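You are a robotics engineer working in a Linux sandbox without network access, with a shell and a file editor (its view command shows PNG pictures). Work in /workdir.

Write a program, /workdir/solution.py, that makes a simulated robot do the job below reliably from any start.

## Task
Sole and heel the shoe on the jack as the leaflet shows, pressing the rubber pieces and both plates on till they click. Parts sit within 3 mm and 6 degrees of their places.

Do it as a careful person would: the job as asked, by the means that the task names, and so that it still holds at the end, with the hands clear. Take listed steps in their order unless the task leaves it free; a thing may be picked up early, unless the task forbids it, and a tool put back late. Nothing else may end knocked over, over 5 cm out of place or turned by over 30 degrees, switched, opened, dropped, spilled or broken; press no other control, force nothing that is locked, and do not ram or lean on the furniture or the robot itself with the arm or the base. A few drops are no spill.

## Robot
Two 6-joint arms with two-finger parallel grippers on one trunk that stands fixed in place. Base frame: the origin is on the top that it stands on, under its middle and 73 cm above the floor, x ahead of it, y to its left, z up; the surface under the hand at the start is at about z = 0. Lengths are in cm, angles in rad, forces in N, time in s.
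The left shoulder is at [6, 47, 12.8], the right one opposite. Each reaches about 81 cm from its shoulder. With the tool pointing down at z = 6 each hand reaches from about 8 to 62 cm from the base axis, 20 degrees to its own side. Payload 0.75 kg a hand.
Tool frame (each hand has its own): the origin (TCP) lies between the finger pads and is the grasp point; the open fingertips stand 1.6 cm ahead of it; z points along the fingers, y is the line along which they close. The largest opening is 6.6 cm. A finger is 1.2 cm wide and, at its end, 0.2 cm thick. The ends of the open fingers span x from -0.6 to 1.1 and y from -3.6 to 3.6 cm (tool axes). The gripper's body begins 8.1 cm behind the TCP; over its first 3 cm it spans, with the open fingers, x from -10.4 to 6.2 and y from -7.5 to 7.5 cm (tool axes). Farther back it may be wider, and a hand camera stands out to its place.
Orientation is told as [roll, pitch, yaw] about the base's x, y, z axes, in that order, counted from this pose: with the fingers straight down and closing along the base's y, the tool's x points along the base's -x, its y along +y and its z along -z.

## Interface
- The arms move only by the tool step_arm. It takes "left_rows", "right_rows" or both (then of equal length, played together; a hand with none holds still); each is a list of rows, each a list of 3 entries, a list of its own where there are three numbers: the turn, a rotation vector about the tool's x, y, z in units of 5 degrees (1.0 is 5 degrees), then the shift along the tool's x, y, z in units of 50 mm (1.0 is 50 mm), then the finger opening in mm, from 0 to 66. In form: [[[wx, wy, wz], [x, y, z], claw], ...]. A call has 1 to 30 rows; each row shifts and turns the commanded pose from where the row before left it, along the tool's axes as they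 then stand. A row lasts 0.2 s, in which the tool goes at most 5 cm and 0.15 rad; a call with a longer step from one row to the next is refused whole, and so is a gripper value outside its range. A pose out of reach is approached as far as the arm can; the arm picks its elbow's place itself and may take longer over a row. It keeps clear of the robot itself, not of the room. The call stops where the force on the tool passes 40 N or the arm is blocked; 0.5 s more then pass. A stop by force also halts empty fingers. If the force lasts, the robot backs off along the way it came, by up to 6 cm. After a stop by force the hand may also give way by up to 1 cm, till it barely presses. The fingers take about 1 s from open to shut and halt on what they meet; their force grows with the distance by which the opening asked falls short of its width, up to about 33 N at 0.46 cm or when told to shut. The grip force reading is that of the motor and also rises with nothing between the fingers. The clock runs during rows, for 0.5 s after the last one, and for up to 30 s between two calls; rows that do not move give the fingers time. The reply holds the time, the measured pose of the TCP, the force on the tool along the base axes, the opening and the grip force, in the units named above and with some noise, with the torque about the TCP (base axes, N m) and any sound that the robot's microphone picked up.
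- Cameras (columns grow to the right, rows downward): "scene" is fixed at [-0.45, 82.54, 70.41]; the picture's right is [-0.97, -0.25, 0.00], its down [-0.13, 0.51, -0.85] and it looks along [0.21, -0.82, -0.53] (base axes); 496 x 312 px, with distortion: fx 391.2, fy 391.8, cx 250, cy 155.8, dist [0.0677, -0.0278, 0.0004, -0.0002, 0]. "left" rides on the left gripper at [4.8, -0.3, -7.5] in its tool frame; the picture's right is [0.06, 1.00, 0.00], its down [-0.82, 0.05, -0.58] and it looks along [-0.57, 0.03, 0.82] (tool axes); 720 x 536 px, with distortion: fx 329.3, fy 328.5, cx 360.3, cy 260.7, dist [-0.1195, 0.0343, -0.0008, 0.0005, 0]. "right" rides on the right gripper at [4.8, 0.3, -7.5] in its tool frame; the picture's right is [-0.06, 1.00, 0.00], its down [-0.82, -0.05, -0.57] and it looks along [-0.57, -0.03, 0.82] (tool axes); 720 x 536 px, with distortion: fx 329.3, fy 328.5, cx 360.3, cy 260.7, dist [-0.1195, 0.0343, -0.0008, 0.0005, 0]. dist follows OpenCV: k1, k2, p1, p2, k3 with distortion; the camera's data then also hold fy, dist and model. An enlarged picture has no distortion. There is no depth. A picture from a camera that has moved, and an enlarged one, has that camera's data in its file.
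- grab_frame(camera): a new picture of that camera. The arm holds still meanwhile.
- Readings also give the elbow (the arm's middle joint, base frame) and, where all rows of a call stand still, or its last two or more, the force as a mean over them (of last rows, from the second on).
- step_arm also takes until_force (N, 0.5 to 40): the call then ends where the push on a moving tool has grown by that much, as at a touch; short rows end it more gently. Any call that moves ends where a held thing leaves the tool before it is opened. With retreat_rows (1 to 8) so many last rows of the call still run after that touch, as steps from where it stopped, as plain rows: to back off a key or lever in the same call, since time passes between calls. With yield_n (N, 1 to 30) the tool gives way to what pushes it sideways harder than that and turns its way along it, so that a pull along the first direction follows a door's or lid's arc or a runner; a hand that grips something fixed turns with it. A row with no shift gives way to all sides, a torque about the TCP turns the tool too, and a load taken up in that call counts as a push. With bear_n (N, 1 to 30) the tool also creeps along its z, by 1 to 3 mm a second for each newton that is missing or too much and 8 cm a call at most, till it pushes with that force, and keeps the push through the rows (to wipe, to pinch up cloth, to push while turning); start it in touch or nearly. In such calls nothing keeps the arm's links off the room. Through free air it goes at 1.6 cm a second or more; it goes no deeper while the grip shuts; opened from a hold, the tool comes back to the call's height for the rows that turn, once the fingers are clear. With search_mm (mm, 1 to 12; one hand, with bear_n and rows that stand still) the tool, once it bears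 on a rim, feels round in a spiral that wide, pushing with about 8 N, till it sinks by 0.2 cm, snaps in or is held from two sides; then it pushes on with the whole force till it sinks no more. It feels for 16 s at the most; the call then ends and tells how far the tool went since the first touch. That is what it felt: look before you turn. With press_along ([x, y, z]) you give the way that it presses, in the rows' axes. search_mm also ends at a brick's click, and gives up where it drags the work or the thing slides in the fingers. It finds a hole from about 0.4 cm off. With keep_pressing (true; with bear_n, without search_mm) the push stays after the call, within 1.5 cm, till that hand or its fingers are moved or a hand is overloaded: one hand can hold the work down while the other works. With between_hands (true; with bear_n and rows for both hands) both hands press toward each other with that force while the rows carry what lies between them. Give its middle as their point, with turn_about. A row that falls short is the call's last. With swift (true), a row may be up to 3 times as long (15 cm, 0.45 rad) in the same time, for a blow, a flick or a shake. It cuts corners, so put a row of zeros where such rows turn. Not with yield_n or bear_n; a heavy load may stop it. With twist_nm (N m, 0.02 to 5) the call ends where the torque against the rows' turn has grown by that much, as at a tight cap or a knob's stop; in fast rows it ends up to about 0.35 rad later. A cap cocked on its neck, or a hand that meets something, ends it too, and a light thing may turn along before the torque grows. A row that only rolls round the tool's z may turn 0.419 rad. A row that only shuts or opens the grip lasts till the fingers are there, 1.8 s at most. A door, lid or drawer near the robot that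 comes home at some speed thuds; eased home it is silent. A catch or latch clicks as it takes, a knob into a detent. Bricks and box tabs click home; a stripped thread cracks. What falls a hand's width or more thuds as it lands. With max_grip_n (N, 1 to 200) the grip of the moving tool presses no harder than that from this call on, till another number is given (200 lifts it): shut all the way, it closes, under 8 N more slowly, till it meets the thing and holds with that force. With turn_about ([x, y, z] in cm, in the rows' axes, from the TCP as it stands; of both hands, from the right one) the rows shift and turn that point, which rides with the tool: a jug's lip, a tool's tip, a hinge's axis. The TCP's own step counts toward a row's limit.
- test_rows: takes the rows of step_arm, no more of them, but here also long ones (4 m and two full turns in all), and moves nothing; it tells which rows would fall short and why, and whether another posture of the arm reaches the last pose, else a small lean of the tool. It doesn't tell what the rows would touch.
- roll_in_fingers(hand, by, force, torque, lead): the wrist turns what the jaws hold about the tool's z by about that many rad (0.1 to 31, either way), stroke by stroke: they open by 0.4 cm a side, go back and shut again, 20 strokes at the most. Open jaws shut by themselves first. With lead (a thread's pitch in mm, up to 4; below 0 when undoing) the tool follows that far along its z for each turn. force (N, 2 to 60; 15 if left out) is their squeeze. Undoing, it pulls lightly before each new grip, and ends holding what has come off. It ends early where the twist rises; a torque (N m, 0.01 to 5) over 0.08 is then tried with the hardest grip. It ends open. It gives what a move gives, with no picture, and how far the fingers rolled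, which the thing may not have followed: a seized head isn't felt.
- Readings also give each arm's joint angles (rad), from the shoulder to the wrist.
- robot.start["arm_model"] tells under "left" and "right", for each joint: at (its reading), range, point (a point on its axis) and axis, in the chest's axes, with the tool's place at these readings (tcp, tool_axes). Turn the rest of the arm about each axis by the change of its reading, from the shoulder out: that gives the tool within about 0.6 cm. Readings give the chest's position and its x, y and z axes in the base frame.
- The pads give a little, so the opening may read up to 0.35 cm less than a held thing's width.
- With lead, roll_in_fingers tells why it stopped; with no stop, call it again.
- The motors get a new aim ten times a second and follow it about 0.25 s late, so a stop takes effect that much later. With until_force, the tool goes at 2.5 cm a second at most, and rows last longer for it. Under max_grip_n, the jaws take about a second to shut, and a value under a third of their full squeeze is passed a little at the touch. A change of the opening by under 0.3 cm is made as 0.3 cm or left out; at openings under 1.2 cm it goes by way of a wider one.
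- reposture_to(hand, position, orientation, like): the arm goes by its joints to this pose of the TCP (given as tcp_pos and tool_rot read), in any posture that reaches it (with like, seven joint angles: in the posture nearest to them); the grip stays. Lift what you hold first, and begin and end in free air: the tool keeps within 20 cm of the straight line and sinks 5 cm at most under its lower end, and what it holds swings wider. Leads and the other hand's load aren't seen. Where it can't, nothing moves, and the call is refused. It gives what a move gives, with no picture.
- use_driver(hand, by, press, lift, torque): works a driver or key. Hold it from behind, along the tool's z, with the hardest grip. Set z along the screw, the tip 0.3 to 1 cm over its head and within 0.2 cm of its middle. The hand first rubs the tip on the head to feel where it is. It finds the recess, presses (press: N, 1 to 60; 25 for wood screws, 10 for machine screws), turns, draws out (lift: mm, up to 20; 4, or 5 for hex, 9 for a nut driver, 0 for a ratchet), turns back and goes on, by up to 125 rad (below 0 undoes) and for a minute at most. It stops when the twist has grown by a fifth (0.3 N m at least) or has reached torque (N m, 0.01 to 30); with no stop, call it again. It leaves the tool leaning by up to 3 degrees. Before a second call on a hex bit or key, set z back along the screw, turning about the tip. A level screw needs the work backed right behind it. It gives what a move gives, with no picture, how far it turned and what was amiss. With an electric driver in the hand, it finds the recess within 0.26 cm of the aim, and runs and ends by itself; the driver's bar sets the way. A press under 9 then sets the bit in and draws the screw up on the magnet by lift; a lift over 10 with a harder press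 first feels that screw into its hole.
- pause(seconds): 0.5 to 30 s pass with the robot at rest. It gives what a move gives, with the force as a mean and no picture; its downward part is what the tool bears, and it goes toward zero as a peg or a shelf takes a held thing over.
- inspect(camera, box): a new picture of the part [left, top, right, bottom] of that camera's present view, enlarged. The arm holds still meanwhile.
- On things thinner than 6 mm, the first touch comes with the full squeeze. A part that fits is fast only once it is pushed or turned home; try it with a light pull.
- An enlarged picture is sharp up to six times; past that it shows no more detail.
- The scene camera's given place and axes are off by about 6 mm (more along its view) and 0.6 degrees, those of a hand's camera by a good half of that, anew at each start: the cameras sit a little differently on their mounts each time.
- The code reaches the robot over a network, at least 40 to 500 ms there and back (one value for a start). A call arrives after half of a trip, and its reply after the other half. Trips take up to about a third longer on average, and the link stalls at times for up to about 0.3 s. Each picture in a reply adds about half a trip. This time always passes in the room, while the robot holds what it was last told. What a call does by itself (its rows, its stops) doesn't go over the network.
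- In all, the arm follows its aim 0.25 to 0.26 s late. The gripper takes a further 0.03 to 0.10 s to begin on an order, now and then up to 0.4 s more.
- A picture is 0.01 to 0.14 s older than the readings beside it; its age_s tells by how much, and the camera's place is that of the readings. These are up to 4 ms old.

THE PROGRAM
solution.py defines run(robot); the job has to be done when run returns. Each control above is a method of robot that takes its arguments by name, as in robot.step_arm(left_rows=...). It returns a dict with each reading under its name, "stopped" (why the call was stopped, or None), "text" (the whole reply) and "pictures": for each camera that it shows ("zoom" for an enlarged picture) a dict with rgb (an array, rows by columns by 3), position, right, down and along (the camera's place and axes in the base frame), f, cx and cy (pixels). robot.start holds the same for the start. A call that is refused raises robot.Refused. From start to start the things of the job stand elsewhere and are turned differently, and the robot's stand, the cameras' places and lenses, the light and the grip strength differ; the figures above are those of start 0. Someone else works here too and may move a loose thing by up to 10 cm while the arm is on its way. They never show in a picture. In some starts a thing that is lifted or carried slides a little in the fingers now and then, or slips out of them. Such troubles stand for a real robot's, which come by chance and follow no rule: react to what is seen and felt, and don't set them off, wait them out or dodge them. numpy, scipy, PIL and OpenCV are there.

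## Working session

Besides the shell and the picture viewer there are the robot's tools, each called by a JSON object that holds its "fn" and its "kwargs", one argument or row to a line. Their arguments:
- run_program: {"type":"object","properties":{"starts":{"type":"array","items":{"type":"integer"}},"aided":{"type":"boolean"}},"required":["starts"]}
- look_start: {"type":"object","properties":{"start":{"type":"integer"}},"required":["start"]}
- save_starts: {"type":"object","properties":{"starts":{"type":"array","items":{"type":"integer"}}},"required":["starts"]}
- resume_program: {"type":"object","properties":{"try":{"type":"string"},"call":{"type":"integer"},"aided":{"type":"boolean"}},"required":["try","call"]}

Start 0 reads:
time: 0.0
left_tcp_pos: [30.05, 46.98, 32.57]
left_tool_rot: [0.002, 0.008, -0.005]
left_wrist_force: [-0.4, 0.9, 0.0]
left_ft_torque: [-0.03, -0.02, -0.01]
left_opening: 6.6
left_grasp_force: 0.0
left_joint angles: [0.002, -0.337, 0.0, 1.587, -0.002, 1.901, -0.005]
left_elbow: [1.7, 47.03, 43.12]
right_tcp_pos: [27.23, -22.69, 31.8]
right_tool_rot: [-0.009, 0.005, 0.002]
right_wrist_force: [0.0, -1.2, 0.6]
right_ft_torque: [0.0, 0.0, -0.04]
right_opening: 6.6
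right_grasp_force: 0.0
right_joint angles: [0.853, -0.073, 0.0, 1.353, 0.0, 1.873, 0.85]
right_elbow: [8.51, -44.2, 43.2]
chest position: [-0.01, -0.01, 12.79]
chest axes: [[1.0, -0.0004, 0.0], [0.0004, 1.0, 0.0], [0.0, 0.0, 1.0]]
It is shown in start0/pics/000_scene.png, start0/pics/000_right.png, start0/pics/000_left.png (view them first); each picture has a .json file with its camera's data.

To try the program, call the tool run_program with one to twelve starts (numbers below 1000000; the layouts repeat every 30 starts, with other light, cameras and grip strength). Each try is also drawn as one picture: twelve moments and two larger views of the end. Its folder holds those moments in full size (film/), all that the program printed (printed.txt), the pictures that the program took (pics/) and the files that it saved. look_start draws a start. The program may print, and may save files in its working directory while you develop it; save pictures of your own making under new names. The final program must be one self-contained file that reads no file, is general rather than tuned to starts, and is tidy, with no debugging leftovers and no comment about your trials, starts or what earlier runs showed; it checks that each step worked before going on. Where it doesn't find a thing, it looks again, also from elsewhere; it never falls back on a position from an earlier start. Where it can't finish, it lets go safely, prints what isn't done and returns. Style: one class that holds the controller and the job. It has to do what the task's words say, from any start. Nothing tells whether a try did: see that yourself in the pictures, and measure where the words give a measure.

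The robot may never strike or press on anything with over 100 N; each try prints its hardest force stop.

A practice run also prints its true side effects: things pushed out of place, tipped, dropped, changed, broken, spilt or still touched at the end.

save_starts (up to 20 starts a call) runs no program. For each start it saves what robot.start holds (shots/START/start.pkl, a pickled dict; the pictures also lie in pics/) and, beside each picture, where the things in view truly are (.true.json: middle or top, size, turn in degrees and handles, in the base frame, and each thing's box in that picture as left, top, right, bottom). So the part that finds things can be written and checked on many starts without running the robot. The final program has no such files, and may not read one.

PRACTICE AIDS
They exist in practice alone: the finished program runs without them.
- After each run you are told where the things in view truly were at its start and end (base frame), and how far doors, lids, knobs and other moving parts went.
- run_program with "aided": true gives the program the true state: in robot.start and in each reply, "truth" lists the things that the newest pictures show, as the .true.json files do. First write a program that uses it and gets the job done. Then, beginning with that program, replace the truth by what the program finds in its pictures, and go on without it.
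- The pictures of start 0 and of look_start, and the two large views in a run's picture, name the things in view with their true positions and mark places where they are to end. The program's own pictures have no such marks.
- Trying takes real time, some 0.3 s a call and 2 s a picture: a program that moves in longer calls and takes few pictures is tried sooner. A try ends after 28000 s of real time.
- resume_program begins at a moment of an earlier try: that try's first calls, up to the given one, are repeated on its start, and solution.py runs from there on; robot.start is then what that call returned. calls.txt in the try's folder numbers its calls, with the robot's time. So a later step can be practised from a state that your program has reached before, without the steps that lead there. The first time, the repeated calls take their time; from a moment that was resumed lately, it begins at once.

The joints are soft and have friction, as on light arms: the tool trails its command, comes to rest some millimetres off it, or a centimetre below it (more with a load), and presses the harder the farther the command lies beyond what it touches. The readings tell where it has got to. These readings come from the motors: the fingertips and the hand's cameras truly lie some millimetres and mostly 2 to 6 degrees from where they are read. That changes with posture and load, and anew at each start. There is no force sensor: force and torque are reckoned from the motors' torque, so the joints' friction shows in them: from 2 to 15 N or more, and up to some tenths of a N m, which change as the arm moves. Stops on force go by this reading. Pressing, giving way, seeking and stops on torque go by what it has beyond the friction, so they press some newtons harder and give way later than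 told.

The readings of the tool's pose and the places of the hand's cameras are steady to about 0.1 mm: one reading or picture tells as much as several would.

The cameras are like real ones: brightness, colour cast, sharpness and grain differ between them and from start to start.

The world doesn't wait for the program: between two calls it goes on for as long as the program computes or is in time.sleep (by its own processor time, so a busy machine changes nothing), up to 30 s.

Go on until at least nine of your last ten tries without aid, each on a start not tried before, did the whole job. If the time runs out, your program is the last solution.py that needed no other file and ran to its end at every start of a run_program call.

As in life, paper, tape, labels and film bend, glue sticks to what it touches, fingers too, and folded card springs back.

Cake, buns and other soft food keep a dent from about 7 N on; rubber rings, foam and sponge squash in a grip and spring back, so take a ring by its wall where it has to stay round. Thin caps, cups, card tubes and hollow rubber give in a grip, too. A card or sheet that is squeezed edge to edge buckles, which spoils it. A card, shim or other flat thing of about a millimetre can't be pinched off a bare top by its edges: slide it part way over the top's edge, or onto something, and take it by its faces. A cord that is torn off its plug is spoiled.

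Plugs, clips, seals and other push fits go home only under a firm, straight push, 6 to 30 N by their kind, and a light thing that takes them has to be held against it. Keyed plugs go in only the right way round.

```bash
cd /workdir; ls -laR . | head -50; cat start0/pics/*.json; nproc; free -g; python3 -c "import cv2, scipy, numpy, sys; print(cv2.__version__, scipy.__version__, numpy.__version__, sys.version)"
```

```text
.:
total 16
drwxr-xr-x  4 agent agent 4096 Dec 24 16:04 .
drwxr-xr-x 22 root  root  4096 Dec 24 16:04 ..
drwxr-xr-x  2 agent agent 4096 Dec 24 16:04 pics
drwxr-xr-x  3 agent agent 4096 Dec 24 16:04 start0

./pics:
total 8
drwxr-xr-x 2 agent agent 4096 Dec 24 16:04 .
drwxr-xr-x 4 agent agent 4096 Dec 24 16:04 ..

./start0:
total 12
drwxr-xr-x 3 agent agent 4096 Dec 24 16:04 .
drwxr-xr-x 4 agent agent 4096 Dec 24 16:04 ..
drwxr-xr-x 2 agent agent 4096 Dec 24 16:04 pics

./start0/pics:
total 1116
drwxr-xr-x 2 agent agent   4096 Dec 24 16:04 .
drwxr-xr-x 3 agent agent   4096 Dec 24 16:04 ..
-rw-r--r-- 1 agent agent    270 Jan  1  1970 000_left.json
-rw-r--r-- 1 agent agent 386992 Jan  1  1970 000_left.png
-rw-r--r-- 1 agent agent    273 Jan  1  1970 000_right.json
-rw-r--r-- 1 agent agent 492754 Jan  1  1970 000_right.png
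-rw-r--r-- 1 agent agent    275 Jan  1  1970 000_scene.json
-rw-r--r-- 1 agent agent 236018 Jan  1  1970 000_scene.png
{"position": [25.3, 46.6, 39.97], "right": [-0.0554, 0.9984, 0.0038], "down": [0.8212, 0.0433, 0.569], "along": [0.568, 0.0346, -0.8223], "f": 329.3, "cx": 360.3, "cy": 260.7, "fy": 328.5, "dist": [-0.1195, 0.0343, -0.0008, 0.0005, 0], "model": "radial", "age_s": 0.026}{"position": [22.55, -22.26, 39.38], "right": [0.0573, 0.9984, -0.0076], "down": [0.8197, -0.0427, 0.5713], "along": [0.57, -0.039, -0.8207], "f": 329.3, "cx": 360.3, "cy": 260.7, "fy": 328.5, "dist": [-0.1195, 0.0343, -0.0008, 0.0005, 0], "model": "radial", "age_s": 0.03}{"position": [-0.45, 82.54, 70.41], "right": [-0.9694, -0.2454, 0.0], "down": [-0.1298, 0.5131, -0.8485], "along": [0.2082, -0.8225, -0.5292], "f": 391.2, "cx": 250.0, "cy": 155.8, "fy": 391.8, "dist": [0.0677, -0.0278, 0.0004, -0.0002, 0], "model": "radial", "age_s": 0.095}2
               total        used        free      shared  buff/cache   available
Mem:               3           0           3           0           0           3
Swap:              0           0           0
4.12.0 1.16.1 2.3.5 3.13.15 (main, Aug  5 2026, 12:25:43) [GCC 15.3.0]
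```

View /workdir/start0/pics/000_scene.png

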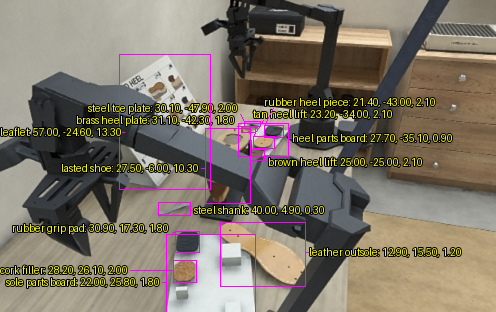

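View /workdir/start0/pics/000_right.png

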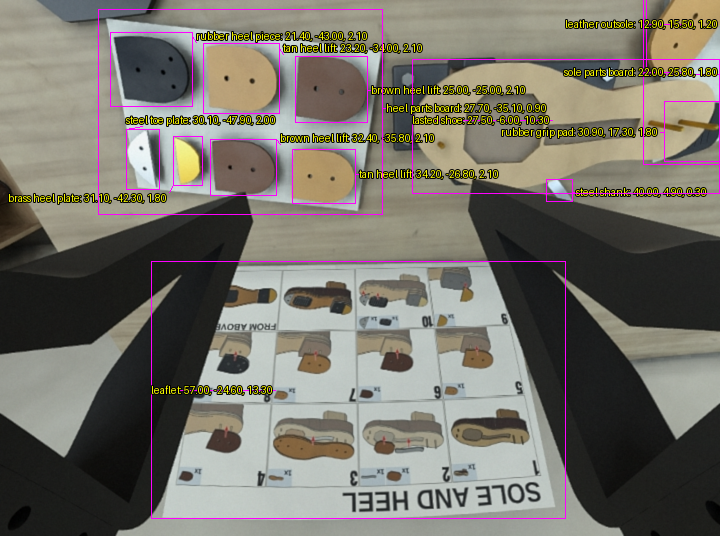

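View /workdir/start0/pics/000_left.png

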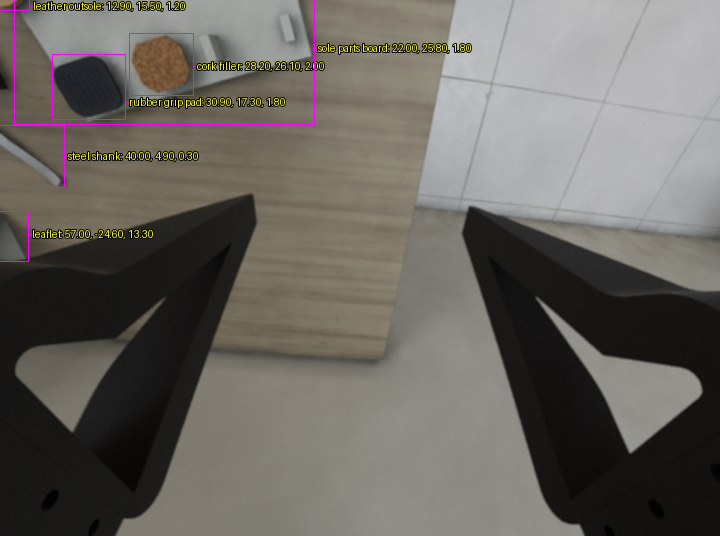

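{"fn": "save_starts", "kwargs": {
  "starts": [0,1,2,3,4,5,6,7,8,9,10,11,12,13,14,15,16,17,18,19]
}}

```text
shots/0: start.pkl, pics/000_scene.true.json, pics/000_right.true.json, pics/000_left.true.json
shots/1: start.pkl, pics/000_scene.true.json, pics/000_right.true.json, pics/000_left.true.json
shots/2: start.pkl, pics/000_scene.true.json, pics/000_right.true.json, pics/000_left.true.json
shots/3: start.pkl, pics/000_scene.true.json, pics/000_right.true.json, pics/000_left.true.json
shots/4: start.pkl, pics/000_scene.true.json, pics/000_right.true.json, pics/000_left.true.json
shots/5: start.pkl, pics/000_scene.true.json, pics/000_right.true.json, pics/000_left.true.json
shots/6: start.pkl, pics/000_scene.true.json, pics/000_right.true.json, pics/000_left.true.json
shots/7: start.pkl, pics/000_scene.true.json, pics/000_right.true.json, pics/000_left.true.json
shots/8: start.pkl, pics/000_scene.true.json, pics/000_right.true.json, pics/000_left.true.json
shots/9: start.pkl, pics/000_scene.true.json, pics/000_right.true.json, pics/000_left.true.json
shots/10: start.pkl, pics/000_scene.true.json, pics/000_right.true.json, pics/000_left.true.json
shots/11: start.pkl, pics/000_scene.true.json, pics/000_right.true.json, pics/000_left.true.json
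shots/12: start.pkl, pics/000_scene.true.json, pics/000_right.true.json, pics/000_left.true.json
shots/13: start.pkl, pics/000_scene.true.json, pics/000_right.true.json, pics/000_left.true.json
shots/14: start.pkl, pics/000_scene.true.json, pics/000_right.true.json, pics/000_left.true.json
shots/15: start.pkl, pics/000_scene.true.json, pics/000_right.true.json, pics/000_left.true.json
shots/16: start.pkl, pics/000_scene.true.json, pics/000_right.true.json, pics/000_left.true.json
shots/17: start.pkl, pics/000_scene.true.json, pics/000_right.true.json, pics/000_left.true.json
shots/18: start.pkl, pics/000_scene.true.json, pics/000_right.true.json, pics/000_left.true.json
shots/19: start.pkl, pics/000_scene.true.json, pics/000_right.true.json, pics/000_left.true.json
```

{"fn": "look_start", "kwargs": {
  "start": 1
}}

```text
time: 0.0
left_tcp_pos: [25.33, 14.22, 34.22]
left_tool_rot: [0.01, 0.005, -0.002]
left_wrist_force: [0.3, 0.0, 0.6]
left_ft_torque: [0.03, 0.02, 0.0]
left_opening: 6.6
left_grasp_force: 0.0
left_joint angles: [1.038, 0.18, 0.0, 0.946, 0.0, 2.028, 1.037]
left_elbow: [11.71, 37.33, 41.28]
right_tcp_pos: [26.83, -11.1, 31.75]
right_tool_rot: [-0.01, 0.005, 0.002]
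right_wrist_force: [-1.0, -0.8, -1.4]
right_ft_torque: [0.05, 0.0, 0.0]
right_opening: 6.6
right_grasp_force: 0.1
right_joint angles: [1.045, 0.286, 0.0, 0.88, 0.0, 1.988, 1.042]
right_elbow: [13.09, -34.7, 39.91]
chest position: [-0.01, -0.0, 12.79]
chest axes: [[1.0, -0.0004, 0.0], [0.0004, 1.0, 0.0], [0.0, 0.0, 1.0]]
pictures: runs/002_start1/pics/000_scene.png, runs/002_start1/pics/000_right.png, runs/002_start1/pics/000_left.png
```

{"fn": "save_starts", "kwargs": {
  "starts": [20,21,22,23,24,25,26,27,28,29]
}}

```text
shots/20: start.pkl, pics/000_scene.true.json, pics/000_right.true.json, pics/000_left.true.json
shots/21: start.pkl, pics/000_scene.true.json, pics/000_right.true.json, pics/000_left.true.json
shots/22: start.pkl, pics/000_scene.true.json, pics/000_right.true.json, pics/000_left.true.json
shots/23: start.pkl, pics/000_scene.true.json, pics/000_right.true.json, pics/000_left.true.json
shots/24: start.pkl, pics/000_scene.true.json, pics/000_right.true.json, pics/000_left.true.json
shots/25: start.pkl, pics/000_scene.true.json, pics/000_right.true.json, pics/000_left.true.json
shots/26: start.pkl, pics/000_scene.true.json, pics/000_right.true.json, pics/000_left.true.json
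shots/27: start.pkl, pics/000_scene.true.json, pics/000_right.true.json, pics/000_left.true.json
shots/28: start.pkl, pics/000_scene.true.json, pics/000_right.true.json, pics/000_left.true.json
shots/29: start.pkl, pics/000_scene.true.json, pics/000_right.true.json, pics/000_left.true.json
```

```bash
cd /workdir; ls -R shots/0; cat shots/0/pics/000_right.true.json; echo; cat shots/0/pics/000_scene.true.json; python3 -c "
import pickle
d=pickle.load(open('shots/0/start.pkl','rb'))
for k,v in d.items():
    if k=='pictures':
        for c,p in v.items(): print(c,{kk:(vv if kk!='rgb' else vv.shape) for kk,vv in p.items()})
    else: print(k,v)
"
```

```text
shots/0:
pics
start.pkl

shots/0/pics:
000_left.json
000_left.png
000_left.true.json
000_right.json
000_right.png
000_right.true.json
000_scene.json
000_scene.png
000_scene.true.json
{"time_s": 0.0, "things": [{"name": "steel shank", "centre": [40.0, 4.9, 0.3], "size": [8.8, 1.4, 2.1], "yaw": -137.0, "tilt": 14, "foot_top_z": [-1.7, 2.4], "box": [546, 179, 572, 201]}, {"name": "cork filler", "centre": [28.2, 26.1, 2.0], "size": [5.8, 4.8, 0.4], "yaw": -73.0, "tilt": 0, "foot_top_z": [1.8, 2.2]}, {"name": "leather outsole", "centre": [12.9, 15.5, 1.2], "size": [25.0, 9.0, 2.3], "yaw": 155.0, "tilt": 8, "foot_top_z": [-1.8, 4.1], "box": [646, -24, 741, 74]}, {"name": "brown heel lift", "centre": [25.0, -25.0, 2.1], "size": [7.1, 6.2, 0.5], "yaw": -101.0, "tilt": 0, "foot_top_z": [1.8, 2.3], "box": [295, 56, 367, 122]}, {"name": "tan heel lift", "centre": [34.2, -26.8, 2.1], "size": [7.1, 6.2, 0.5], "yaw": -101.0, "tilt": 0, "foot_top_z": [1.8, 2.3], "box": [292, 149, 355, 203]}, {"name": "brown heel lift", "centre": [32.4, -35.8, 2.1], "size": [7.1, 6.2, 0.5], "yaw": -101.0, "tilt": 0, "foot_top_z": [1.8, 2.3], "box": [210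, 139, 276, 195]}, {"name": "tan heel lift", "centre": [23.2, -34.0, 2.1], "size": [7.1, 6.2, 0.5], "yaw": -101.0, "tilt": 0, "foot_top_z": [1.8, 2.3], "box": [203, 43, 279, 113]}, {"name": "rubber heel piece", "centre": [21.4, -43.0, 2.1], "size": [7.1, 6.2, 0.6], "yaw": -101.0, "tilt": 0, "foot_top_z": [1.8, 2.4], "box": [110, 32, 192, 106]}, {"name": "brass heel plate", "centre": [31.1, -42.3, 1.8], "size": [2.7, 5.5, 0.8], "yaw": -101.0, "tilt": 0, "foot_top_z": [1.4, 2.2], "box": [173, 136, 202, 185]}, {"name": "steel toe plate", "centre": [30.1, -47.9, 2.0], "size": [2.7, 6.8, 0.4], "yaw": -101.0, "tilt": 0, "foot_top_z": [1.8, 2.2], "box": [126, 129, 159, 189]}, {"name": "rubber grip pad", "centre": [30.9, 17.3, 1.8], "size": [6.6, 5.4, 1.0], "yaw": -73.0, "tilt": 0, "foot_top_z": [1.4, 2.3], "box": [664, 101, 725, 161]}, {"name": "lasted shoe", "centre": [27.5, -6.0, 10.3], "size": [25.0, 9.0, 11.8], "yaw": -90.0, "tilt": 0, "foot_top_z": [4.4, 16.3], "box": [412, 59, 719, 193]}, {"name": "heel parts board", "centre": [27.7, -35.1, 0.9], "size": [28.0, 18.0, 1.8], "yaw": -101.0, "tilt": 0, "foot_top_z": [0.0, 1.8], "box": [98, 9, 382, 214]}, {"name": "leaflet", "centre": [57.0, -24.6, 13.3], "size": [42.0, 19.3, 26.5], "yaw": -93.0, "tilt": 0, "foot_top_z": [0.0, 26.5], "box": [151, 261, 565, 518]}, {"name": "sole parts board", "centre": [22.0, 25.8, 1.8], "size": [28.0, 18.0, 3.6], "yaw": -73.0, "tilt": 0, "foot_top_z": [0.0, 3.6], "box": [643, -14, 740, 164]}]}
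{"time_s": 0.0, "things": [{"name": "steel shank", "centre": [40.0, 4.9, 0.3], "size": [8.8, 1.4, 2.1], "yaw": -137.0, "tilt": 14, "foot_top_z": [-1.7, 2.4], "box": [158, 202, 190, 215]}, {"name": "cork filler", "centre": [28.2, 26.1, 2.0], "size": [5.8, 4.8, 0.4], "yaw": -73.0, "tilt": 0, "foot_top_z": [1.8, 2.2], "box": [173, 260, 196, 282]}, {"name": "leather outsole", "centre": [12.9, 15.5, 1.2], "size": [25.0, 9.0, 2.3], "yaw": 155.0, "tilt": 8, "foot_top_z": [-1.8, 4.1], "box": [220, 222, 305, 286]}, {"name": "brown heel lift", "centre": [25.0, -25.0, 2.1], "size": [7.1, 6.2, 0.5], "yaw": -101.0, "tilt": 0, "foot_top_z": [1.8, 2.3], "box": [250, 149, 264, 160]}, {"name": "tan heel lift", "centre": [34.2, -26.8, 2.1], "size": [7.1, 6.2, 0.5], "yaw": -101.0, "tilt": 0, "foot_top_z": [1.8, 2.3]}, {"name": "brown heel lift", "centre": [32.4, -35.8, 2.1], "size": [7.1, 6.2, 0.5], "yaw": -101.0, "tilt": 0, "foot_top_z": [1.8, 2.3]}, {"name": "tan heel lift", "centre": [23.2, -34.0, 2.1], "size": [7.1, 6.2, 0.5], "yaw": -101.0, "tilt": 0, "foot_top_z": [1.8, 2.3], "box": [253, 136, 274, 148]}, {"name": "rubber heel piece", "centre": [21.4, -43.0, 2.1], "size": [7.1, 6.2, 0.6], "yaw": -101.0, "tilt": 0, "foot_top_z": [1.8, 2.4], "box": [264, 125, 283, 137]}, {"name": "brass heel plate", "centre": [31.1, -42.3, 1.8], "size": [2.7, 5.5, 0.8], "yaw": -101.0, "tilt": 0, "foot_top_z": [1.4, 2.2], "box": [241, 126, 255, 132]}, {"name": "steel toe plate", "centre": [30.1, -47.9, 2.0], "size": [2.7, 6.8, 0.4], "yaw": -101.0, "tilt": 0, "foot_top_z": [1.8, 2.2], "box": [244, 121, 260, 126]}, {"name": "rubber grip pad", "centre": [30.9, 17.3, 1.8], "size": [6.6, 5.4, 1.0], "yaw": -73.0, "tilt": 0, "foot_top_z": [1.4, 2.3], "box": [175, 231, 199, 252]}, {"name": "lasted shoe", "centre":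 [27.5, -6.0, 10.3], "size": [25.0, 9.0, 11.8], "yaw": -90.0, "tilt": 0, "foot_top_z": [4.4, 16.3], "box": [205, 128, 250, 203]}, {"name": "heel parts board", "centre": [27.7, -35.1, 0.9], "size": [28.0, 18.0, 1.8], "yaw": -101.0, "tilt": 0, "foot_top_z": [0.0, 1.8], "box": [238, 123, 288, 156]}, {"name": "leaflet", "centre": [57.0, -24.6, 13.3], "size": [42.0, 19.3, 26.5], "yaw": -93.0, "tilt": 0, "foot_top_z": [0.0, 26.5], "box": [119, 54, 210, 189]}, {"name": "sole parts board", "centre": [22.0, 25.8, 1.8], "size": [28.0, 18.0, 3.6], "yaw": -73.0, "tilt": 0, "foot_top_z": [0.0, 3.6], "box": [166, 234, 255, 314]}]}stopped None
text time: 0.0
left_tcp_pos: [30.05, 46.98, 32.57]
left_tool_rot: [0.002, 0.008, -0.005]
left_wrist_force: [-0.4, 0.9, 0.0]
left_ft_torque: [-0.03, -0.02, -0.01]
left_opening: 6.6
left_grasp_force: 0.0
left_joint angles: [0.002, -0.337, 0.0, 1.587, -0.002, 1.901, -0.005]
left_elbow: [1.7, 47.03, 43.12]
right_tcp_pos: [27.23, -22.69, 31.8]
right_tool_rot: [-0.009, 0.005, 0.002]
right_wrist_force: [0.0, -1.2, 0.6]
right_ft_torque: [0.0, 0.0, -0.04]
right_opening: 6.6
right_grasp_force: 0.0
right_joint angles: [0.853, -0.073, 0.0, 1.353, 0.0, 1.873, 0.85]
right_elbow: [8.51, -44.2, 43.2]
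chest position: [-0.01, -0.01, 12.79]
chest axes: [[1.0, -0.0004, 0.0], [0.0004, 1.0, 0.0], [0.0, 0.0, 1.0]]
time 0.0
left_tcp_pos [30.05, 46.98, 32.57]
left_tool_rot [0.002, 0.008, -0.005]
left_wrist_force [-0.4, 0.9, 0.0]
left_ft_torque [-0.03, -0.02, -0.01]
left_opening 6.6
left_grasp_force 0.0
left_joint angles [0.002, -0.337, 0.0, 1.587, -0.002, 1.901, -0.005]
left_elbow [1.7, 47.03, 43.12]
right_tcp_pos [27.23, -22.69, 31.8]
right_tool_rot [-0.009, 0.005, 0.002]
right_wrist_force [0.0, -1.2, 0.6]
right_ft_torque [0.0, 0.0, -0.04]
right_opening 6.6
right_grasp_force 0.0
right_joint angles [0.853, -0.073, 0.0, 1.353, 0.0, 1.873, 0.85]
right_elbow [8.51, -44.2, 43.2]
chest position [-0.01, -0.01, 12.79]
chest axes [[1.0, -0.0004, 0.0], [0.0004, 1.0, 0.0], [0.0, 0.0, 1.0]]
scene {'position': array([-0.45, 82.54, 70.41]), 'right': array([-0.9694, -0.2454,  0.    ]), 'down': array([-0.1298,  0.5131, -0.8485]), 'along': array([ 0.2082, -0.8225, -0.5292]), 'f': 391.2, 'cx': 250.0, 'cy': 155.8, 'fy': 391.8, 'dist': array([ 0.0677, -0.0278,  0.0004, -0.0002,  0.    ]), 'model': 'radial', 'age_s': 0.095, 'rgb': (312, 496, 3)}
right {'position': array([ 22.55, -22.26,  39.38]), 'right': array([ 0.0573,  0.9984, -0.0076]), 'down': array([ 0.8197, -0.0427,  0.5713]), 'along': array([ 0.57  , -0.039 , -0.8207]), 'f': 329.3, 'cx': 360.3, 'cy': 260.7, 'fy': 328.5, 'dist': array([-0.1195,  0.0343, -0.0008,  0.0005,  0.    ]), 'model': 'radial', 'age_s': 0.03, 'rgb': (536, 720, 3)}
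left {'position': array([25.3 , 46.6 , 39.97]), 'right': array([-0.0554,  0.9984,  0.0038]), 'down': array([0.8212, 0.0433, 0.569 ]), 'along': array([ 0.568 ,  0.0346, -0.8223]), 'f': 329.3, 'cx': 360.3, 'cy': 260.7, 'fy': 328.5, 'dist': array([-0.1195,  0.0343, -0.0008,  0.0005,  0.    ]), 'model': 'radial', 'age_s': 0.026, 'rgb': (536, 720, 3)}
arm_model {'left': {'at': [0.00227, -0.33615, 0.0, 1.58668, -0.00244, 1.90031, -0.00454], 'range': [[-3.05433, 3.05433], [-1.81514, 1.22173], [0.0, 0.0], [0.03491, 3.10669], [-3.05433, 3.05433], [-1.8326, 2.19911], [-3.05433, 3.05433]], 'point': [[6.0, 47.0, -4.8], [6.0, 47.0, 0.0], [6.0, 47.0, 0.0], [1.73, 47.01, 30.29], [20.71, 46.97, 36.58], [30.2, 46.95, 39.73], [30.11, 46.97, 29.26]], 'axis': [[0.0, 0.0, -1.0], [0.0022, 1.0, 0.0], [0.0, 0.0, 0.0], [0.0022, 1.0, 0.0], [-0.9492, 0.0021, -0.3148], [0.0015, 1.0, 0.0022], [0.0092, -0.0023, 1.0]], 'slides': [False, False, False, False, False, False, False], 'tcp': [30.03, 46.99, 19.76], 'tool_axes': [[-1.0, 0.0052, 0.0085], [0.0052, 1.0, 0.0022], [-0.0084, 0.0023, -1.0]]}, 'right': {'at': [0.85347, -0.07278, 0.0, 1.35228, -0.0007, 1.87309, 0.85067], 'range': [[-3.05433, 3.05433], [-1.81514, 1.22173], [0.0, 0.0], [0.03491, 3.10669], [-3.05433, 3.05433], [-1.8326, 2.19911], [-3.05433, 3.05433]], 'point': [[6.0, -47.0, -4.8], [6.0, -47.0, 0.0], [6.0, -47.0, 0.0], [8.47, -44.17, 30.36], [21.06, -29.73, 36.1], [27.36, -22.51, 38.97], [27.29, -22.61, 28.5]], 'axis': [[0.0, 0.0, 1.0], [-0.7536, 0.6573, 0.0], [0.0, 0.0, 0.0], [-0.7536, 0.6573, 0.0], [0.6296, 0.7218, 0.2872], [-0.7535, 0.6575, -0.0007], [-0.0068, -0.0088, -0.9999]], 'slides': [False, False, False, False, False, False, False], 'tcp': [27.23, -22.69, 19.0], 'tool_axes': [[-1.0, -0.0018, 0.006], [-0.0018, 1.0, -0.0088], [-0.006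, -0.0088, -0.9999]]}}
```

View /workdir/runs/002_start1/pics/000_scene.png

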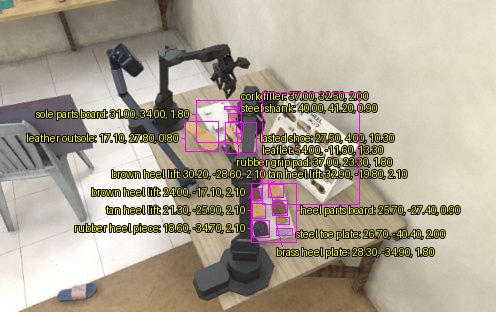

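View /workdir/runs/002_start1/pics/000_right.png

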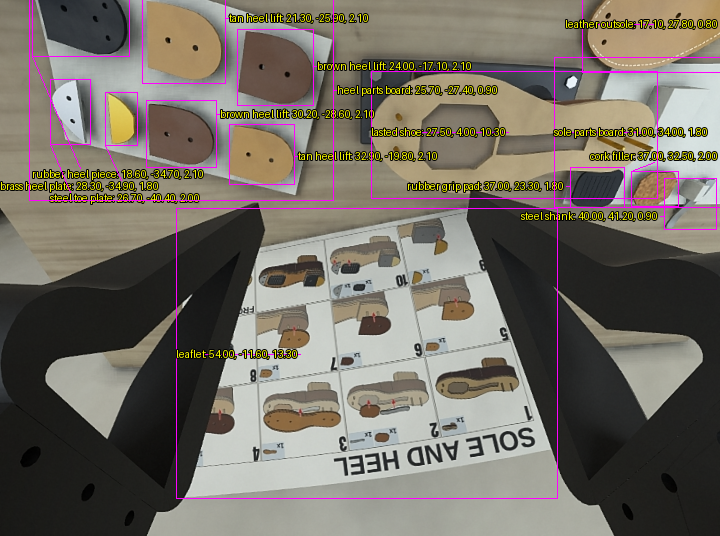

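View /workdir/runs/002_start1/pics/000_left.png

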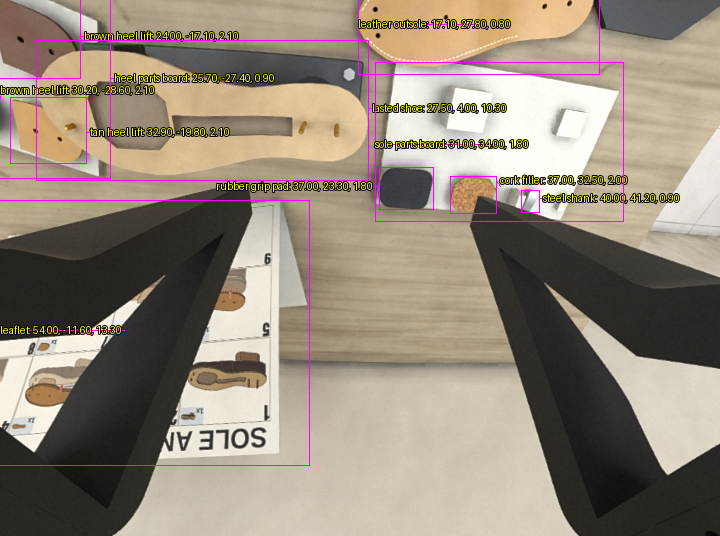

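```bash
cd /workdir; cat > lay.py <<'E'
import json,pickle,numpy as np
for s in range(30):
    T={}
    th=json.load(open(f'shots/{s}/pics/000_right.true.json'))['things']
    d=pickle.load(open(f'shots/{s}/start.pkl','rb'))
    print('== ',s,'L',d['left_tcp_pos'],'R',d['right_tcp_pos'],'scene',d['pictures']['scene']['position'], d['chest position'], d['left_elbow'])
    names=set()
    allt=[]
    for c in ['right','left','scene']:
        for t in json.load(open(f'shots/{s}/pics/000_{c}.true.json'))['things']:
            k=(t['name'],tuple(t['centre']))
            if k not in names:
                names.add(k); allt.append(t)
    for t in allt:
        if t['name'] in('steel shank','leather outsole','lasted shoe','heel parts board','sole parts board','leaflet'):
            print('   ',t['name'],t['centre'],t['size'],t['yaw'],t['tilt'])
    print('   n',len(allt))
E
python3 lay.py
```

```text
==  0 L [30.05, 46.98, 32.57] R [27.23, -22.69, 31.8] scene [-0.45 82.54 70.41] [-0.01, -0.01, 12.79] [1.7, 47.03, 43.12]
    steel shank [40.0, 4.9, 0.3] [8.8, 1.4, 2.1] -137.0 14
    leather outsole [12.9, 15.5, 1.2] [25.0, 9.0, 2.3] 155.0 8
    lasted shoe [27.5, -6.0, 10.3] [25.0, 9.0, 11.8] -90.0 0
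    heel parts board [27.7, -35.1, 0.9] [28.0, 18.0, 1.8] -101.0 0
    leaflet [57.0, -24.6, 13.3] [42.0, 19.3, 26.5] -93.0 0
    sole parts board [22.0, 25.8, 1.8] [28.0, 18.0, 3.6] -73.0 0
   n 15
==  1 L [25.33, 14.22, 34.22] R [26.83, -11.1, 31.75] scene [ -26.14 -117.74  141.7 ] [-0.01, -0.0, 12.79] [11.71, 37.33, 41.28]
    steel shank [40.0, 41.2, 0.9] [8.8, 1.4, 2.1] 179.0 2
    leather outsole [17.1, 27.8, 0.8] [25.0, 9.0, 2.3] -76.0 4
    lasted shoe [27.5, 4.0, 10.3] [25.0, 9.0, 11.8] -90.0 0
    heel parts board [25.7, -27.4, 0.9] [28.0, 18.0, 1.8] -107.0 0
    leaflet [54.0, -11.6, 13.3] [42.0, 19.3, 26.5] -79.0 0
    sole parts board [31.0, 34.0, 1.8] [28.0, 18.0, 3.6] -90.0 0
   n 15
==  2 L [30.08, 47.05, 34.2] R [29.64, -19.44, 34.61] scene [-2.58 56.45 97.2 ] [-0.01, 0.02, 12.8] [2.28, 47.02, 43.2]
    steel shank [45.5, 7.8, 0.3] [8.8, 1.4, 2.1] 143.0 14
    leather outsole [30.1, 32.3, 1.2] [25.0, 9.0, 2.3] -11.0 0
    lasted shoe [27.5, -6.0, 10.3] [25.0, 9.0, 11.8] -90.0 0
    leaflet [56.0, -33.8, 13.3] [42.0, 19.3, 26.5] -100.0 0
    heel parts board [29.0, -39.3, 0.9] [28.0, 18.0, 1.8] -84.0 0
    sole parts board [42.0, 25.5, 1.8] [28.0, 18.0, 3.6] -102.0 0
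   n 15
==  3 L [26.38, 12.15, 33.83] R [27.9, -8.14, 31.6] scene [-32.06   9.42 143.1 ] [-0.0, -0.02, 12.8] [12.99, 34.98, 39.99]
    steel shank [41.3, 35.5, 0.7] [8.8, 1.4, 2.1] 162.0 8
    leather outsole [17.2, 27.4, 2.2] [25.0, 9.0, 2.3] 35.0 7
    lasted shoe [27.5, 4.0, 10.3] [25.0, 9.0, 11.8] -90.0 0
    leaflet [52.7, -13.8, 13.3] [42.0, 19.3, 26.5] -95.0 0
    heel parts board [23.4, -26.7, 0.9] [28.0, 18.0, 1.8] -91.0 0
    sole parts board [31.0, 34.0, 1.8] [28.0, 18.0, 3.6] -90.0 0
   n 15
==  4 L [31.21, 27.87, 31.84] R [30.05, -46.96, 32.63] scene [-60.8  -57.57 115.76] [-0.0, -0.01, 12.78] [8.4, 45.09, 43.2]
    steel shank [30.0, 51.3, 1.1] [8.8, 1.4, 2.1] -55.0 14
    leather outsole [24.9, 31.9, 1.2] [25.0, 9.0, 2.3] -179.0 8
    lasted shoe [22.5, 9.0, 10.3] [25.0, 9.0, 11.8] -90.0 0
    sole parts board [32.3, 44.8, 1.8] [28.0, 18.0, 3.6] -69.0 0
    heel parts board [20.3, -24.8, 0.9] [28.0, 18.0, 1.8] -113.0 0
    leaflet [49.3, -14.8, 13.3] [42.0, 19.3, 26.5] -99.0 0
   n 15
==  5 L [26.52, 11.82, 31.64] R [26.5, -11.75, 31.76] scene [ -58.57 -105.43  130.88] [-0.01, 0.01, 12.78] [12.61, 35.71, 40.42]
    steel shank [28.4, 19.2, 0.7] [8.8, 1.4, 2.1] -144.0 90
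    leather outsole [26.8, 43.7, 1.2] [25.0, 9.0, 2.3] -39.0 8
    lasted shoe [27.5, 4.0, 10.3] [25.0, 9.0, 11.8] -90.0 0
    heel parts board [27.7, -30.5, 0.9] [28.0, 18.0, 1.8] -101.0 0
    sole parts board [35.7, 35.4, 1.8] [28.0, 18.0, 3.6] -91.0 0
    leaflet [61.5, -14.6, 13.3] [42.0, 19.3, 26.5] -93.0 0
   n 15
==  6 L [25.83, 13.22, 31.77] R [28.06, -7.56, 31.59] scene [-46.49 110.66  58.26] [-0.01, -0.01, 12.8] [11.7, 37.3, 41.28]
    steel shank [42.9, 40.7, 0.7] [8.8, 1.4, 2.1] -136.0 9
    leather outsole [22.2, 33.4, 0.8] [25.0, 9.0, 2.3] 110.0 3
    lasted shoe [27.5, 4.0, 10.3] [25.0, 9.0, 11.8] -90.0 0
    leaflet [55.0, -15.0, 13.3] [42.0, 19.3, 26.5] -101.0 0
    heel parts board [24.8, -25.8, 0.9] [28.0, 18.0, 1.8] -88.0 0
    sole parts board [34.3, 34.9, 1.8] [28.0, 18.0, 3.6] -69.0 0
   n 15
==  7 L [26.56, 11.73, 31.65] R [26.91, -10.9, 31.68] scene [-51.02  79.11 115.97] [0.0, 0.0, 12.8] [12.7, 35.48, 40.39]
    steel shank [40.6, 17.1, 0.3] [8.8, 1.4, 2.1] 21.0 14
    leather outsole [26.7, 45.7, 1.2] [25.0, 9.0, 2.3] 83.0 12
    lasted shoe [27.5, 4.0, 10.3] [25.0, 9.0, 11.8] -90.0 0
    heel parts board [25.1, -26.4, 0.9] [28.0, 18.0, 1.8] -101.0 0
    leaflet [50.8, -30.6, 13.3] [42.0, 19.3, 26.5] -90.0 0
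    sole parts board [36.3, 38.6, 1.8] [28.0, 18.0, 3.6] -81.0 0
   n 15
==  8 L [30.04, 47.01, 32.59] R [29.19, -20.13, 31.8] scene [-14.26  81.52 127.25] [0.01, -0.0, 12.8] [1.68, 46.98, 43.09]
    steel shank [41.7, 6.0, 0.3] [8.8, 1.4, 2.1] -146.0 14
    leather outsole [30.5, 40.1, 0.9] [25.0, 9.0, 2.3] -63.0 10
    lasted shoe [27.5, -6.0, 10.3] [25.0, 9.0, 11.8] -90.0 0
    heel parts board [29.6, -40.8, 0.9] [28.0, 18.0, 1.8] -103.0 0
    sole parts board [19.8, 25.8, 1.8] [28.0, 18.0, 3.6] -98.0 0
    leaflet [61.9, -26.9, 13.3] [42.0, 19.3, 26.5] -91.0 0
   n 15
==  9 L [25.67, 13.57, 31.73] R [27.62, -8.96, 31.62] scene [-3.91 45.48 98.23] [0.0, -0.0, 12.81] [11.52, 37.71, 41.42]
    steel shank [43.6, 24.0, 0.3] [8.8, 1.4, 2.1] 62.0 166
    leather outsole [21.3, 22.0, 0.9] [25.0, 9.0, 2.3] -3.0 3
    lasted shoe [27.5, 4.0, 10.3] [25.0, 9.0, 11.8] -90.0 0
    heel parts board [23.3, -26.1, 0.9] [28.0, 18.0, 1.8] -85.0 0
    sole parts board [31.0, 34.0, 1.8] [28.0, 18.0, 3.6] -90.0 0
    leaflet [61.0, -20.6, 13.3] [42.0, 19.3, 26.5] -89.0 0
   n 15
==  10 L [27.29, 22.63, 31.74] R [30.07, -46.99, 32.59] scene [-16.57 -48.55 103.59] [0.01, -0.03, 12.81] [8.52, 44.08, 43.1]
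    steel shank [41.2, 41.0, 0.3] [8.8, 1.4, 2.1] -145.0 14
    leather outsole [37.7, 21.6, 1.4] [25.0, 9.0, 2.3] 111.0 2
    lasted shoe [22.5, 9.0, 10.3] [25.0, 9.0, 11.8] -90.0 0
    sole parts board [25.4, 39.6, 1.8] [28.0, 18.0, 3.6] -92.0 0
    leaflet [51.7, -21.3, 13.3] [42.0, 19.3, 26.5] -93.0 0
    heel parts board [24.3, -20.0, 0.9] [28.0, 18.0, 1.8] -78.0 0
   n 15
==  11 L [30.07, 46.96, 32.62] R [26.86, -23.14, 31.81] scene [-32.83  41.61  93.86] [0.01, -0.01, 12.8] [1.79, 46.99, 43.09]
    steel shank [41.2, 20.1, 0.6] [8.8, 1.4, 2.1] -143.0 7
    leather outsole [21.7, 29.5, 1.2] [25.0, 9.0, 2.3] 163.0 8
    lasted shoe [27.5, -6.0, 10.3] [25.0, 9.0, 11.8] -90.0 0
    heel parts board [26.6, -40.6, 0.9] [28.0, 18.0, 1.8] -71.0 0
    leaflet [53.5, -31.8, 13.3] [42.0, 19.3, 26.5] -87.0 0
    sole parts board [31.2, 25.1, 1.8] [28.0, 18.0, 3.6] -108.0 0
   n 15
==  12 L [26.46, 11.99, 31.74] R [27.64, -9.07, 31.6] scene [-14.08  77.52  87.22] [-0.01, 0.0, 12.8] [12.49, 35.91, 40.5]
    steel shank [19.3, 18.4, 0.3] [8.8, 1.4, 2.1] -2.0 14
    leather outsole [34.1, 50.6, 1.1] [25.0, 9.0, 2.3] -2.0 12
    lasted shoe [27.5, 4.0, 10.3] [25.0, 9.0, 11.8] -90.0 0
    heel parts board [26.1, -28.1, 0.9] [28.0, 18.0, 1.8] -98.0 0
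    sole parts board [29.6, 35.0, 1.8] [28.0, 18.0, 3.6] -87.0 0
    leaflet [60.6, -22.6, 13.3] [42.0, 19.3, 26.5] -88.0 0
   n 15
==  13 L [30.01, 18.94, 31.69] R [30.05, -46.98, 32.59] scene [-53.45 -45.06  86.01] [0.0, 0.02, 12.81] [11.71, 40.4, 42.12]
    steel shank [34.3, 19.3, 0.3] [8.8, 1.4, 2.1] -174.0 14
    leather outsole [40.9, 43.4, 0.6] [25.0, 9.0, 2.3] -98.0 6
    lasted shoe [22.5, 9.0, 10.3] [25.0, 9.0, 11.8] -90.0 0
    sole parts board [27.2, 42.2, 1.8] [28.0, 18.0, 3.6] -101.0 0
    leaflet [48.3, -21.5, 13.3] [42.0, 19.3, 26.5] -105.0 0
    heel parts board [17.3, -24.2, 0.9] [28.0, 18.0, 1.8] -75.0 0
   n 15
==  14 L [30.08, 46.96, 32.6] R [29.89, -19.11, 31.78] scene [-31.62  56.01  85.53] [0.0, 0.0, 12.8] [1.8, 46.99, 43.1]
    steel shank [46.5, 28.9, 0.3] [8.8, 1.4, 2.1] -98.0 14
    leather outsole [14.5, 24.3, 2.3] [25.0, 9.0, 2.3] -42.0 6
    lasted shoe [27.5, -6.0, 10.3] [25.0, 9.0, 11.8] -90.0 0
    leaflet [54.8, -30.5, 13.3] [42.0, 19.3, 26.5] -81.0 0
    heel parts board [24.6, -40.2, 0.9] [28.0, 18.0, 1.8] -84.0 0
    sole parts board [26.3, 24.5, 1.8] [28.0, 18.0, 3.6] -79.0 0
   n 15
==  15 L [27.29, 22.69, 31.83] R [30.06, -47.01, 32.63] scene [-61.67  58.01 117.73] [-0.01, -0.01, 12.81] [8.5, 44.2, 43.2]
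    steel shank [36.0, 50.4, 0.7] [8.8, 1.4, 2.1] -159.0 8
    leather outsole [22.4, 27.9, 2.3] [25.0, 9.0, 2.3] 31.0 13
    lasted shoe [22.5, 9.0, 10.3] [25.0, 9.0, 11.8] -90.0 0
    sole parts board [26.0, 39.0, 1.8] [28.0, 18.0, 3.6] -90.0 0
    heel parts board [25.5, -23.9, 0.9] [28.0, 18.0, 1.8] -86.0 0
   n 14
==  16 L [26.99, 23.01, 31.77] R [30.07, -47.05, 32.59] scene [-70.77 113.78 136.24] [0.01, 0.0, 12.8] [8.2, 44.52, 43.22]
    steel shank [37.6, 55.7, 0.3] [8.8, 1.4, 2.1] -22.0 14
    leather outsole [36.3, 26.0, 1.5] [25.0, 9.0, 2.3] 158.0 2
    lasted shoe [22.5, 9.0, 10.3] [25.0, 9.0, 11.8] -90.0 0
    sole parts board [26.0, 39.0, 1.8] [28.0, 18.0, 3.6] -90.0 0
    heel parts board [17.9, -23.7, 0.9] [28.0, 18.0, 1.8] -96.0 0
   n 13
==  17 L [27.79, 8.45, 31.73] R [30.24, -18.42, 31.71] scene [-13.59   5.04 125.28] [-0.01, -0.01, 12.79] [14.91, 31.2, 37.51]
    steel shank [13.8, 12.4, 0.3] [8.8, 1.4, 2.1] -75.0 14
    leather outsole [44.8, 40.1, 0.6] [25.0, 9.0, 2.3] 97.0 6
    lasted shoe [22.5, -6.0, 10.3] [25.0, 9.0, 11.8] -90.0 0
    leaflet [50.0, -25.8, 13.3] [42.0, 19.3, 26.5] -95.0 0
    heel parts board [27.6, -35.3, 0.9] [28.0, 18.0, 1.8] -88.0 0
    sole parts board [33.9, 26.1, 1.8] [28.0, 18.0, 3.6] -81.0 0
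   n 15
==  18 L [30.06, 47.03, 32.62] R [30.49, -17.99, 31.74] scene [-72.6 146.2 161. ] [0.01, 0.01, 12.8] [1.72, 46.98, 43.11]
    steel shank [39.0, 46.1, 0.3] [8.8, 1.4, 2.1] 11.0 166
    leather outsole [43.1, 16.8, 1.5] [25.0, 9.0, 2.3] 131.0 2
    lasted shoe [27.5, -1.0, 10.3] [25.0, 9.0, 11.8] -90.0 0
    heel parts board [29.0, -35.6, 0.9] [28.0, 18.0, 1.8] -101.0 0
    sole parts board [31.0, 29.0, 1.8] [28.0, 18.0, 3.6] -90.0 0
    leaflet [62.1, -23.1, 13.3] [42.0, 19.3, 26.5] -93.0 0
   n 15
==  19 L [27.96, 7.98, 31.65] R [29.1, -20.28, 31.73] scene [-42.24 -98.1   86.16] [-0.0, -0.0, 12.8] [15.29, 30.5, 36.81]
    steel shank [33.6, 41.1, 0.3] [8.8, 1.4, 2.1] -173.0 14
    leather outsole [26.8, 22.4, 2.5] [25.0, 9.0, 2.3] -123.0 23
    lasted shoe [27.5, -6.0, 10.3] [25.0, 9.0, 11.8] -90.0 0
    sole parts board [34.3, 22.7, 1.8] [28.0, 18.0, 3.6] -94.0 0
    heel parts board [26.3, -36.0, 0.9] [28.0, 18.0, 1.8] -91.0 0
    leaflet [53.7, -32.5, 13.3] [42.0, 19.3, 26.5] -105.0 0
   n 15
==  20 L [25.84, 13.25, 31.71] R [25.66, -13.54, 31.7] scene [ -28.22 -105.39  144.46] [-0.0, 0.01, 12.78] [11.71, 37.3, 41.21]
    steel shank [26.0, 35.6, 1.1] [8.8, 1.4, 2.1] -104.0 14
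    leather outsole [45.2, 22.0, 1.4] [25.0, 9.0, 2.3] -150.0 17
    lasted shoe [27.5, 4.0, 10.3] [25.0, 9.0, 11.8] -90.0 0
    heel parts board [27.8, -30.0, 0.9] [28.0, 18.0, 1.8] -67.0 0
    sole parts board [31.0, 34.0, 1.8] [28.0, 18.0, 3.6] -90.0 0
    leaflet [59.2, -15.4, 13.3] [42.0, 19.3, 26.5] -83.0 0
   n 15
==  21 L [28.19, 6.97, 31.63] R [28.72, -20.79, 31.83] scene [-78.74 108.1  107.  ] [0.01, 0.0, 12.82] [16.2, 28.6, 35.0]
    steel shank [44.0, 16.9, 0.3] [8.8, 1.4, 2.1] -121.0 14
    leather outsole [24.0, 34.3, 1.8] [25.0, 9.0, 2.3] 174.0 10
    lasted shoe [27.5, -6.0, 10.3] [25.0, 9.0, 11.8] -90.0 0
    sole parts board [25.2, 23.5, 1.8] [28.0, 18.0, 3.6] -95.0 0
    heel parts board [30.7, -38.8, 0.9] [28.0, 18.0, 1.8] -84.0 0
    leaflet [53.7, -37.5, 13.3] [42.0, 19.3, 26.5] -87.0 0
   n 15
==  22 L [30.06, 46.98, 32.59] R [26.92, -23.03, 31.81] scene [-13.12  54.99  96.62] [0.0, 0.0, 12.79] [1.81, 47.0, 43.09]
    steel shank [46.1, 24.0, 0.3] [8.8, 1.4, 2.1] -157.0 14
    leather outsole [14.4, 17.1, 1.0] [25.0, 9.0, 2.3] -95.0 10
    lasted shoe [27.5, -6.0, 10.3] [25.0, 9.0, 11.8] -90.0 0
    heel parts board [29.6, -37.7, 0.9] [28.0, 18.0, 1.8] -93.0 0
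    sole parts board [25.5, 27.7, 1.8] [28.0, 18.0, 3.6] -66.0 0
    leaflet [60.4, -22.1, 13.3] [42.0, 19.3, 26.5] -86.0 0
   n 15
==  23 L [30.08, 46.98, 32.57] R [27.82, -21.97, 31.82] scene [-17.92  43.26 102.46] [-0.01, 0.0, 12.81] [1.72, 47.0, 43.12]
    steel shank [46.2, 25.7, 0.3] [8.8, 1.4, 2.1] -170.0 14
    leather outsole [11.0, 21.6, 2.3] [25.0, 9.0, 2.3] -28.0 6
    lasted shoe [27.5, -6.0, 10.3] [25.0, 9.0, 11.8] -90.0 0
    leaflet [49.0, -29.0, 13.3] [42.0, 19.3, 26.5] -90.0 0
    heel parts board [24.5, -38.6, 0.9] [28.0, 18.0, 1.8] -77.0 0
    sole parts board [23.8, 23.7, 1.8] [28.0, 18.0, 3.6] -94.0 0
   n 15
==  24 L [28.73, 20.79, 34.99] R [30.05, -46.99, 32.67] scene [  1.98  63.56 106.03] [0.01, 0.0, 12.79] [11.0, 41.21, 42.38]
    steel shank [32.2, 23.1, 1.6] [8.8, 1.4, 2.1] 65.0 13
    leather outsole [23.4, 48.1, 2.3] [25.0, 9.0, 2.3] -56.0 6
    lasted shoe [27.5, 4.0, 10.3] [25.0, 9.0, 11.8] -90.0 0
    sole parts board [26.2, 37.5, 1.8] [28.0, 18.0, 3.6] -90.0 0
    heel parts board [32.5, -24.9, 0.9] [28.0, 18.0, 1.8] -88.0 0
   n 14
==  25 L [31.49, 27.59, 31.76] R [30.02, -46.98, 32.63] scene [-31.35 -49.    94.9 ] [0.01, -0.02, 12.82] [8.8, 44.88, 43.2]
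    steel shank [30.8, 57.5, 0.3] [8.8, 1.4, 2.1] 150.0 14
    leather outsole [41.8, 22.1, 0.6] [25.0, 9.0, 2.3] 47.0 6
    lasted shoe [22.5, 9.0, 10.3] [25.0, 9.0, 11.8] -90.0 0
    sole parts board [28.4, 38.2, 1.8] [28.0, 18.0, 3.6] -93.0 0
    heel parts board [15.4, -20.6, 0.9] [28.0, 18.0, 1.8] -103.0 0
   n 14
==  26 L [26.41, 11.96, 31.67] R [26.27, -12.25, 31.72] scene [ -41.43 -123.53  121.82] [0.01, -0.01, 12.79] [12.51, 35.79, 40.49]
    steel shank [36.8, 30.4, 0.8] [8.8, 1.4, 2.1] -154.0 6
    leather outsole [17.0, 30.5, 1.4] [25.0, 9.0, 2.3] 86.0 9
    lasted shoe [22.5, -1.0, 10.3] [25.0, 9.0, 11.8] -90.0 0
    leaflet [52.0, -20.8, 13.3] [42.0, 19.3, 26.5] -93.0 0
    heel parts board [23.9, -30.3, 0.9] [28.0, 18.0, 1.8] -78.0 0
    sole parts board [26.6, 33.0, 1.8] [28.0, 18.0, 3.6] -79.0 0
   n 15
==  27 L [28.49, 21.08, 31.82] R [30.03, -47.0, 32.6] scene [-40.84  73.46  74.36] [-0.01, 0.01, 12.79] [9.91, 42.6, 42.8]
    steel shank [39.1, 49.9, 0.6] [8.8, 1.4, 2.1] -113.0 7
    leather outsole [23.4, 32.1, 2.8] [25.0, 9.0, 2.3] -13.0 8
    lasted shoe [27.5, 4.0, 10.3] [25.0, 9.0, 11.8] -90.0 0
    sole parts board [32.3, 34.5, 1.8] [28.0, 18.0, 3.6] -105.0 0
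    heel parts board [21.7, -25.9, 0.9] [28.0, 18.0, 1.8] -97.0 0
   n 14
==  28 L [25.71, 13.37, 31.69] R [27.45, -9.48, 31.62] scene [-20.13 -49.4   98.88] [-0.01, 0.01, 12.8] [11.6, 37.51, 41.29]
    steel shank [50.1, 29.8, 0.3] [8.8, 1.4, 2.1] 126.0 14
    leather outsole [44.0, 48.6, 1.3] [25.0, 9.0, 2.3] -9.0 15
    lasted shoe [27.5, 4.0, 10.3] [25.0, 9.0, 11.8] -90.0 0
    heel parts board [21.8, -26.1, 0.9] [28.0, 18.0, 1.8] -79.0 0
    leaflet [58.3, -11.0, 13.3] [42.0, 19.3, 26.5] -84.0 0
    sole parts board [37.9, 35.6, 1.8] [28.0, 18.0, 3.6] -99.0 0
   n 15
==  29 L [27.72, 22.14, 31.79] R [28.01, -7.71, 31.71] scene [ -54.81 -105.83  133.84] [0.01, -0.0, 12.81] [8.99, 43.62, 43.09]
    steel shank [39.9, 44.0, 0.3] [8.8, 1.4, 2.1] 77.0 14
    leather outsole [27.7, 42.1, 2.6] [25.0, 9.0, 2.3] -94.0 10
    lasted shoe [27.5, 4.0, 10.3] [25.0, 9.0, 11.8] -90.0 0
    sole parts board [28.4, 35.8, 1.8] [28.0, 18.0, 3.6] -95.0 0
    heel parts board [26.9, -26.2, 0.9] [28.0, 18.0, 1.8] -105.0 0
    leaflet [58.7, -24.2, 13.3] [42.0, 19.3, 26.5] -84.0 0
   n 15
```

```bash
cd /workdir; mkdir -p v; cat > mont.py <<'E'
import sys,cv2,numpy as np
def mont(paths,out,cols=3,scale=1.0,labels=None):
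    ims=[cv2.imread(p) if isinstance(p,str) else p for p in paths]
    ims=[cv2.resize(i,None,fx=scale,fy=scale,interpolation=cv2.INTER_AREA if scale<1 else cv2.INTER_CUBIC) for i in ims]
    h=max(i.shape[0] for i in ims); w=max(i.shape[1] for i in ims)
    rows=(len(ims)+cols-1)//cols
    M=np.zeros((rows*h,cols*w,3),np.uint8)
    for k,i in enumerate(ims):
        r,c=divmod(k,cols); M[r*h:r*h+i.shape[0],c*w:c*w+i.shape[1]]=i
        if labels: cv2.putText(M,str(labels[k]),(c*w+3,r*h+16),0,0.55,(0,0,255),2)
    cv2.imwrite(out,M)
E
python3 -c "
from mont import *
mont([f'shots/{s}/pics/000_scene.png' for s in range(0,15)],'v/sc0.png',3,1.0,list(range(15)))
mont([f'shots/{s}/pics/000_scene.png' for s in range(15,30)],'v/sc1.png',3,1.0,list(range(15,30)))
"
```

```text
(no output)
```

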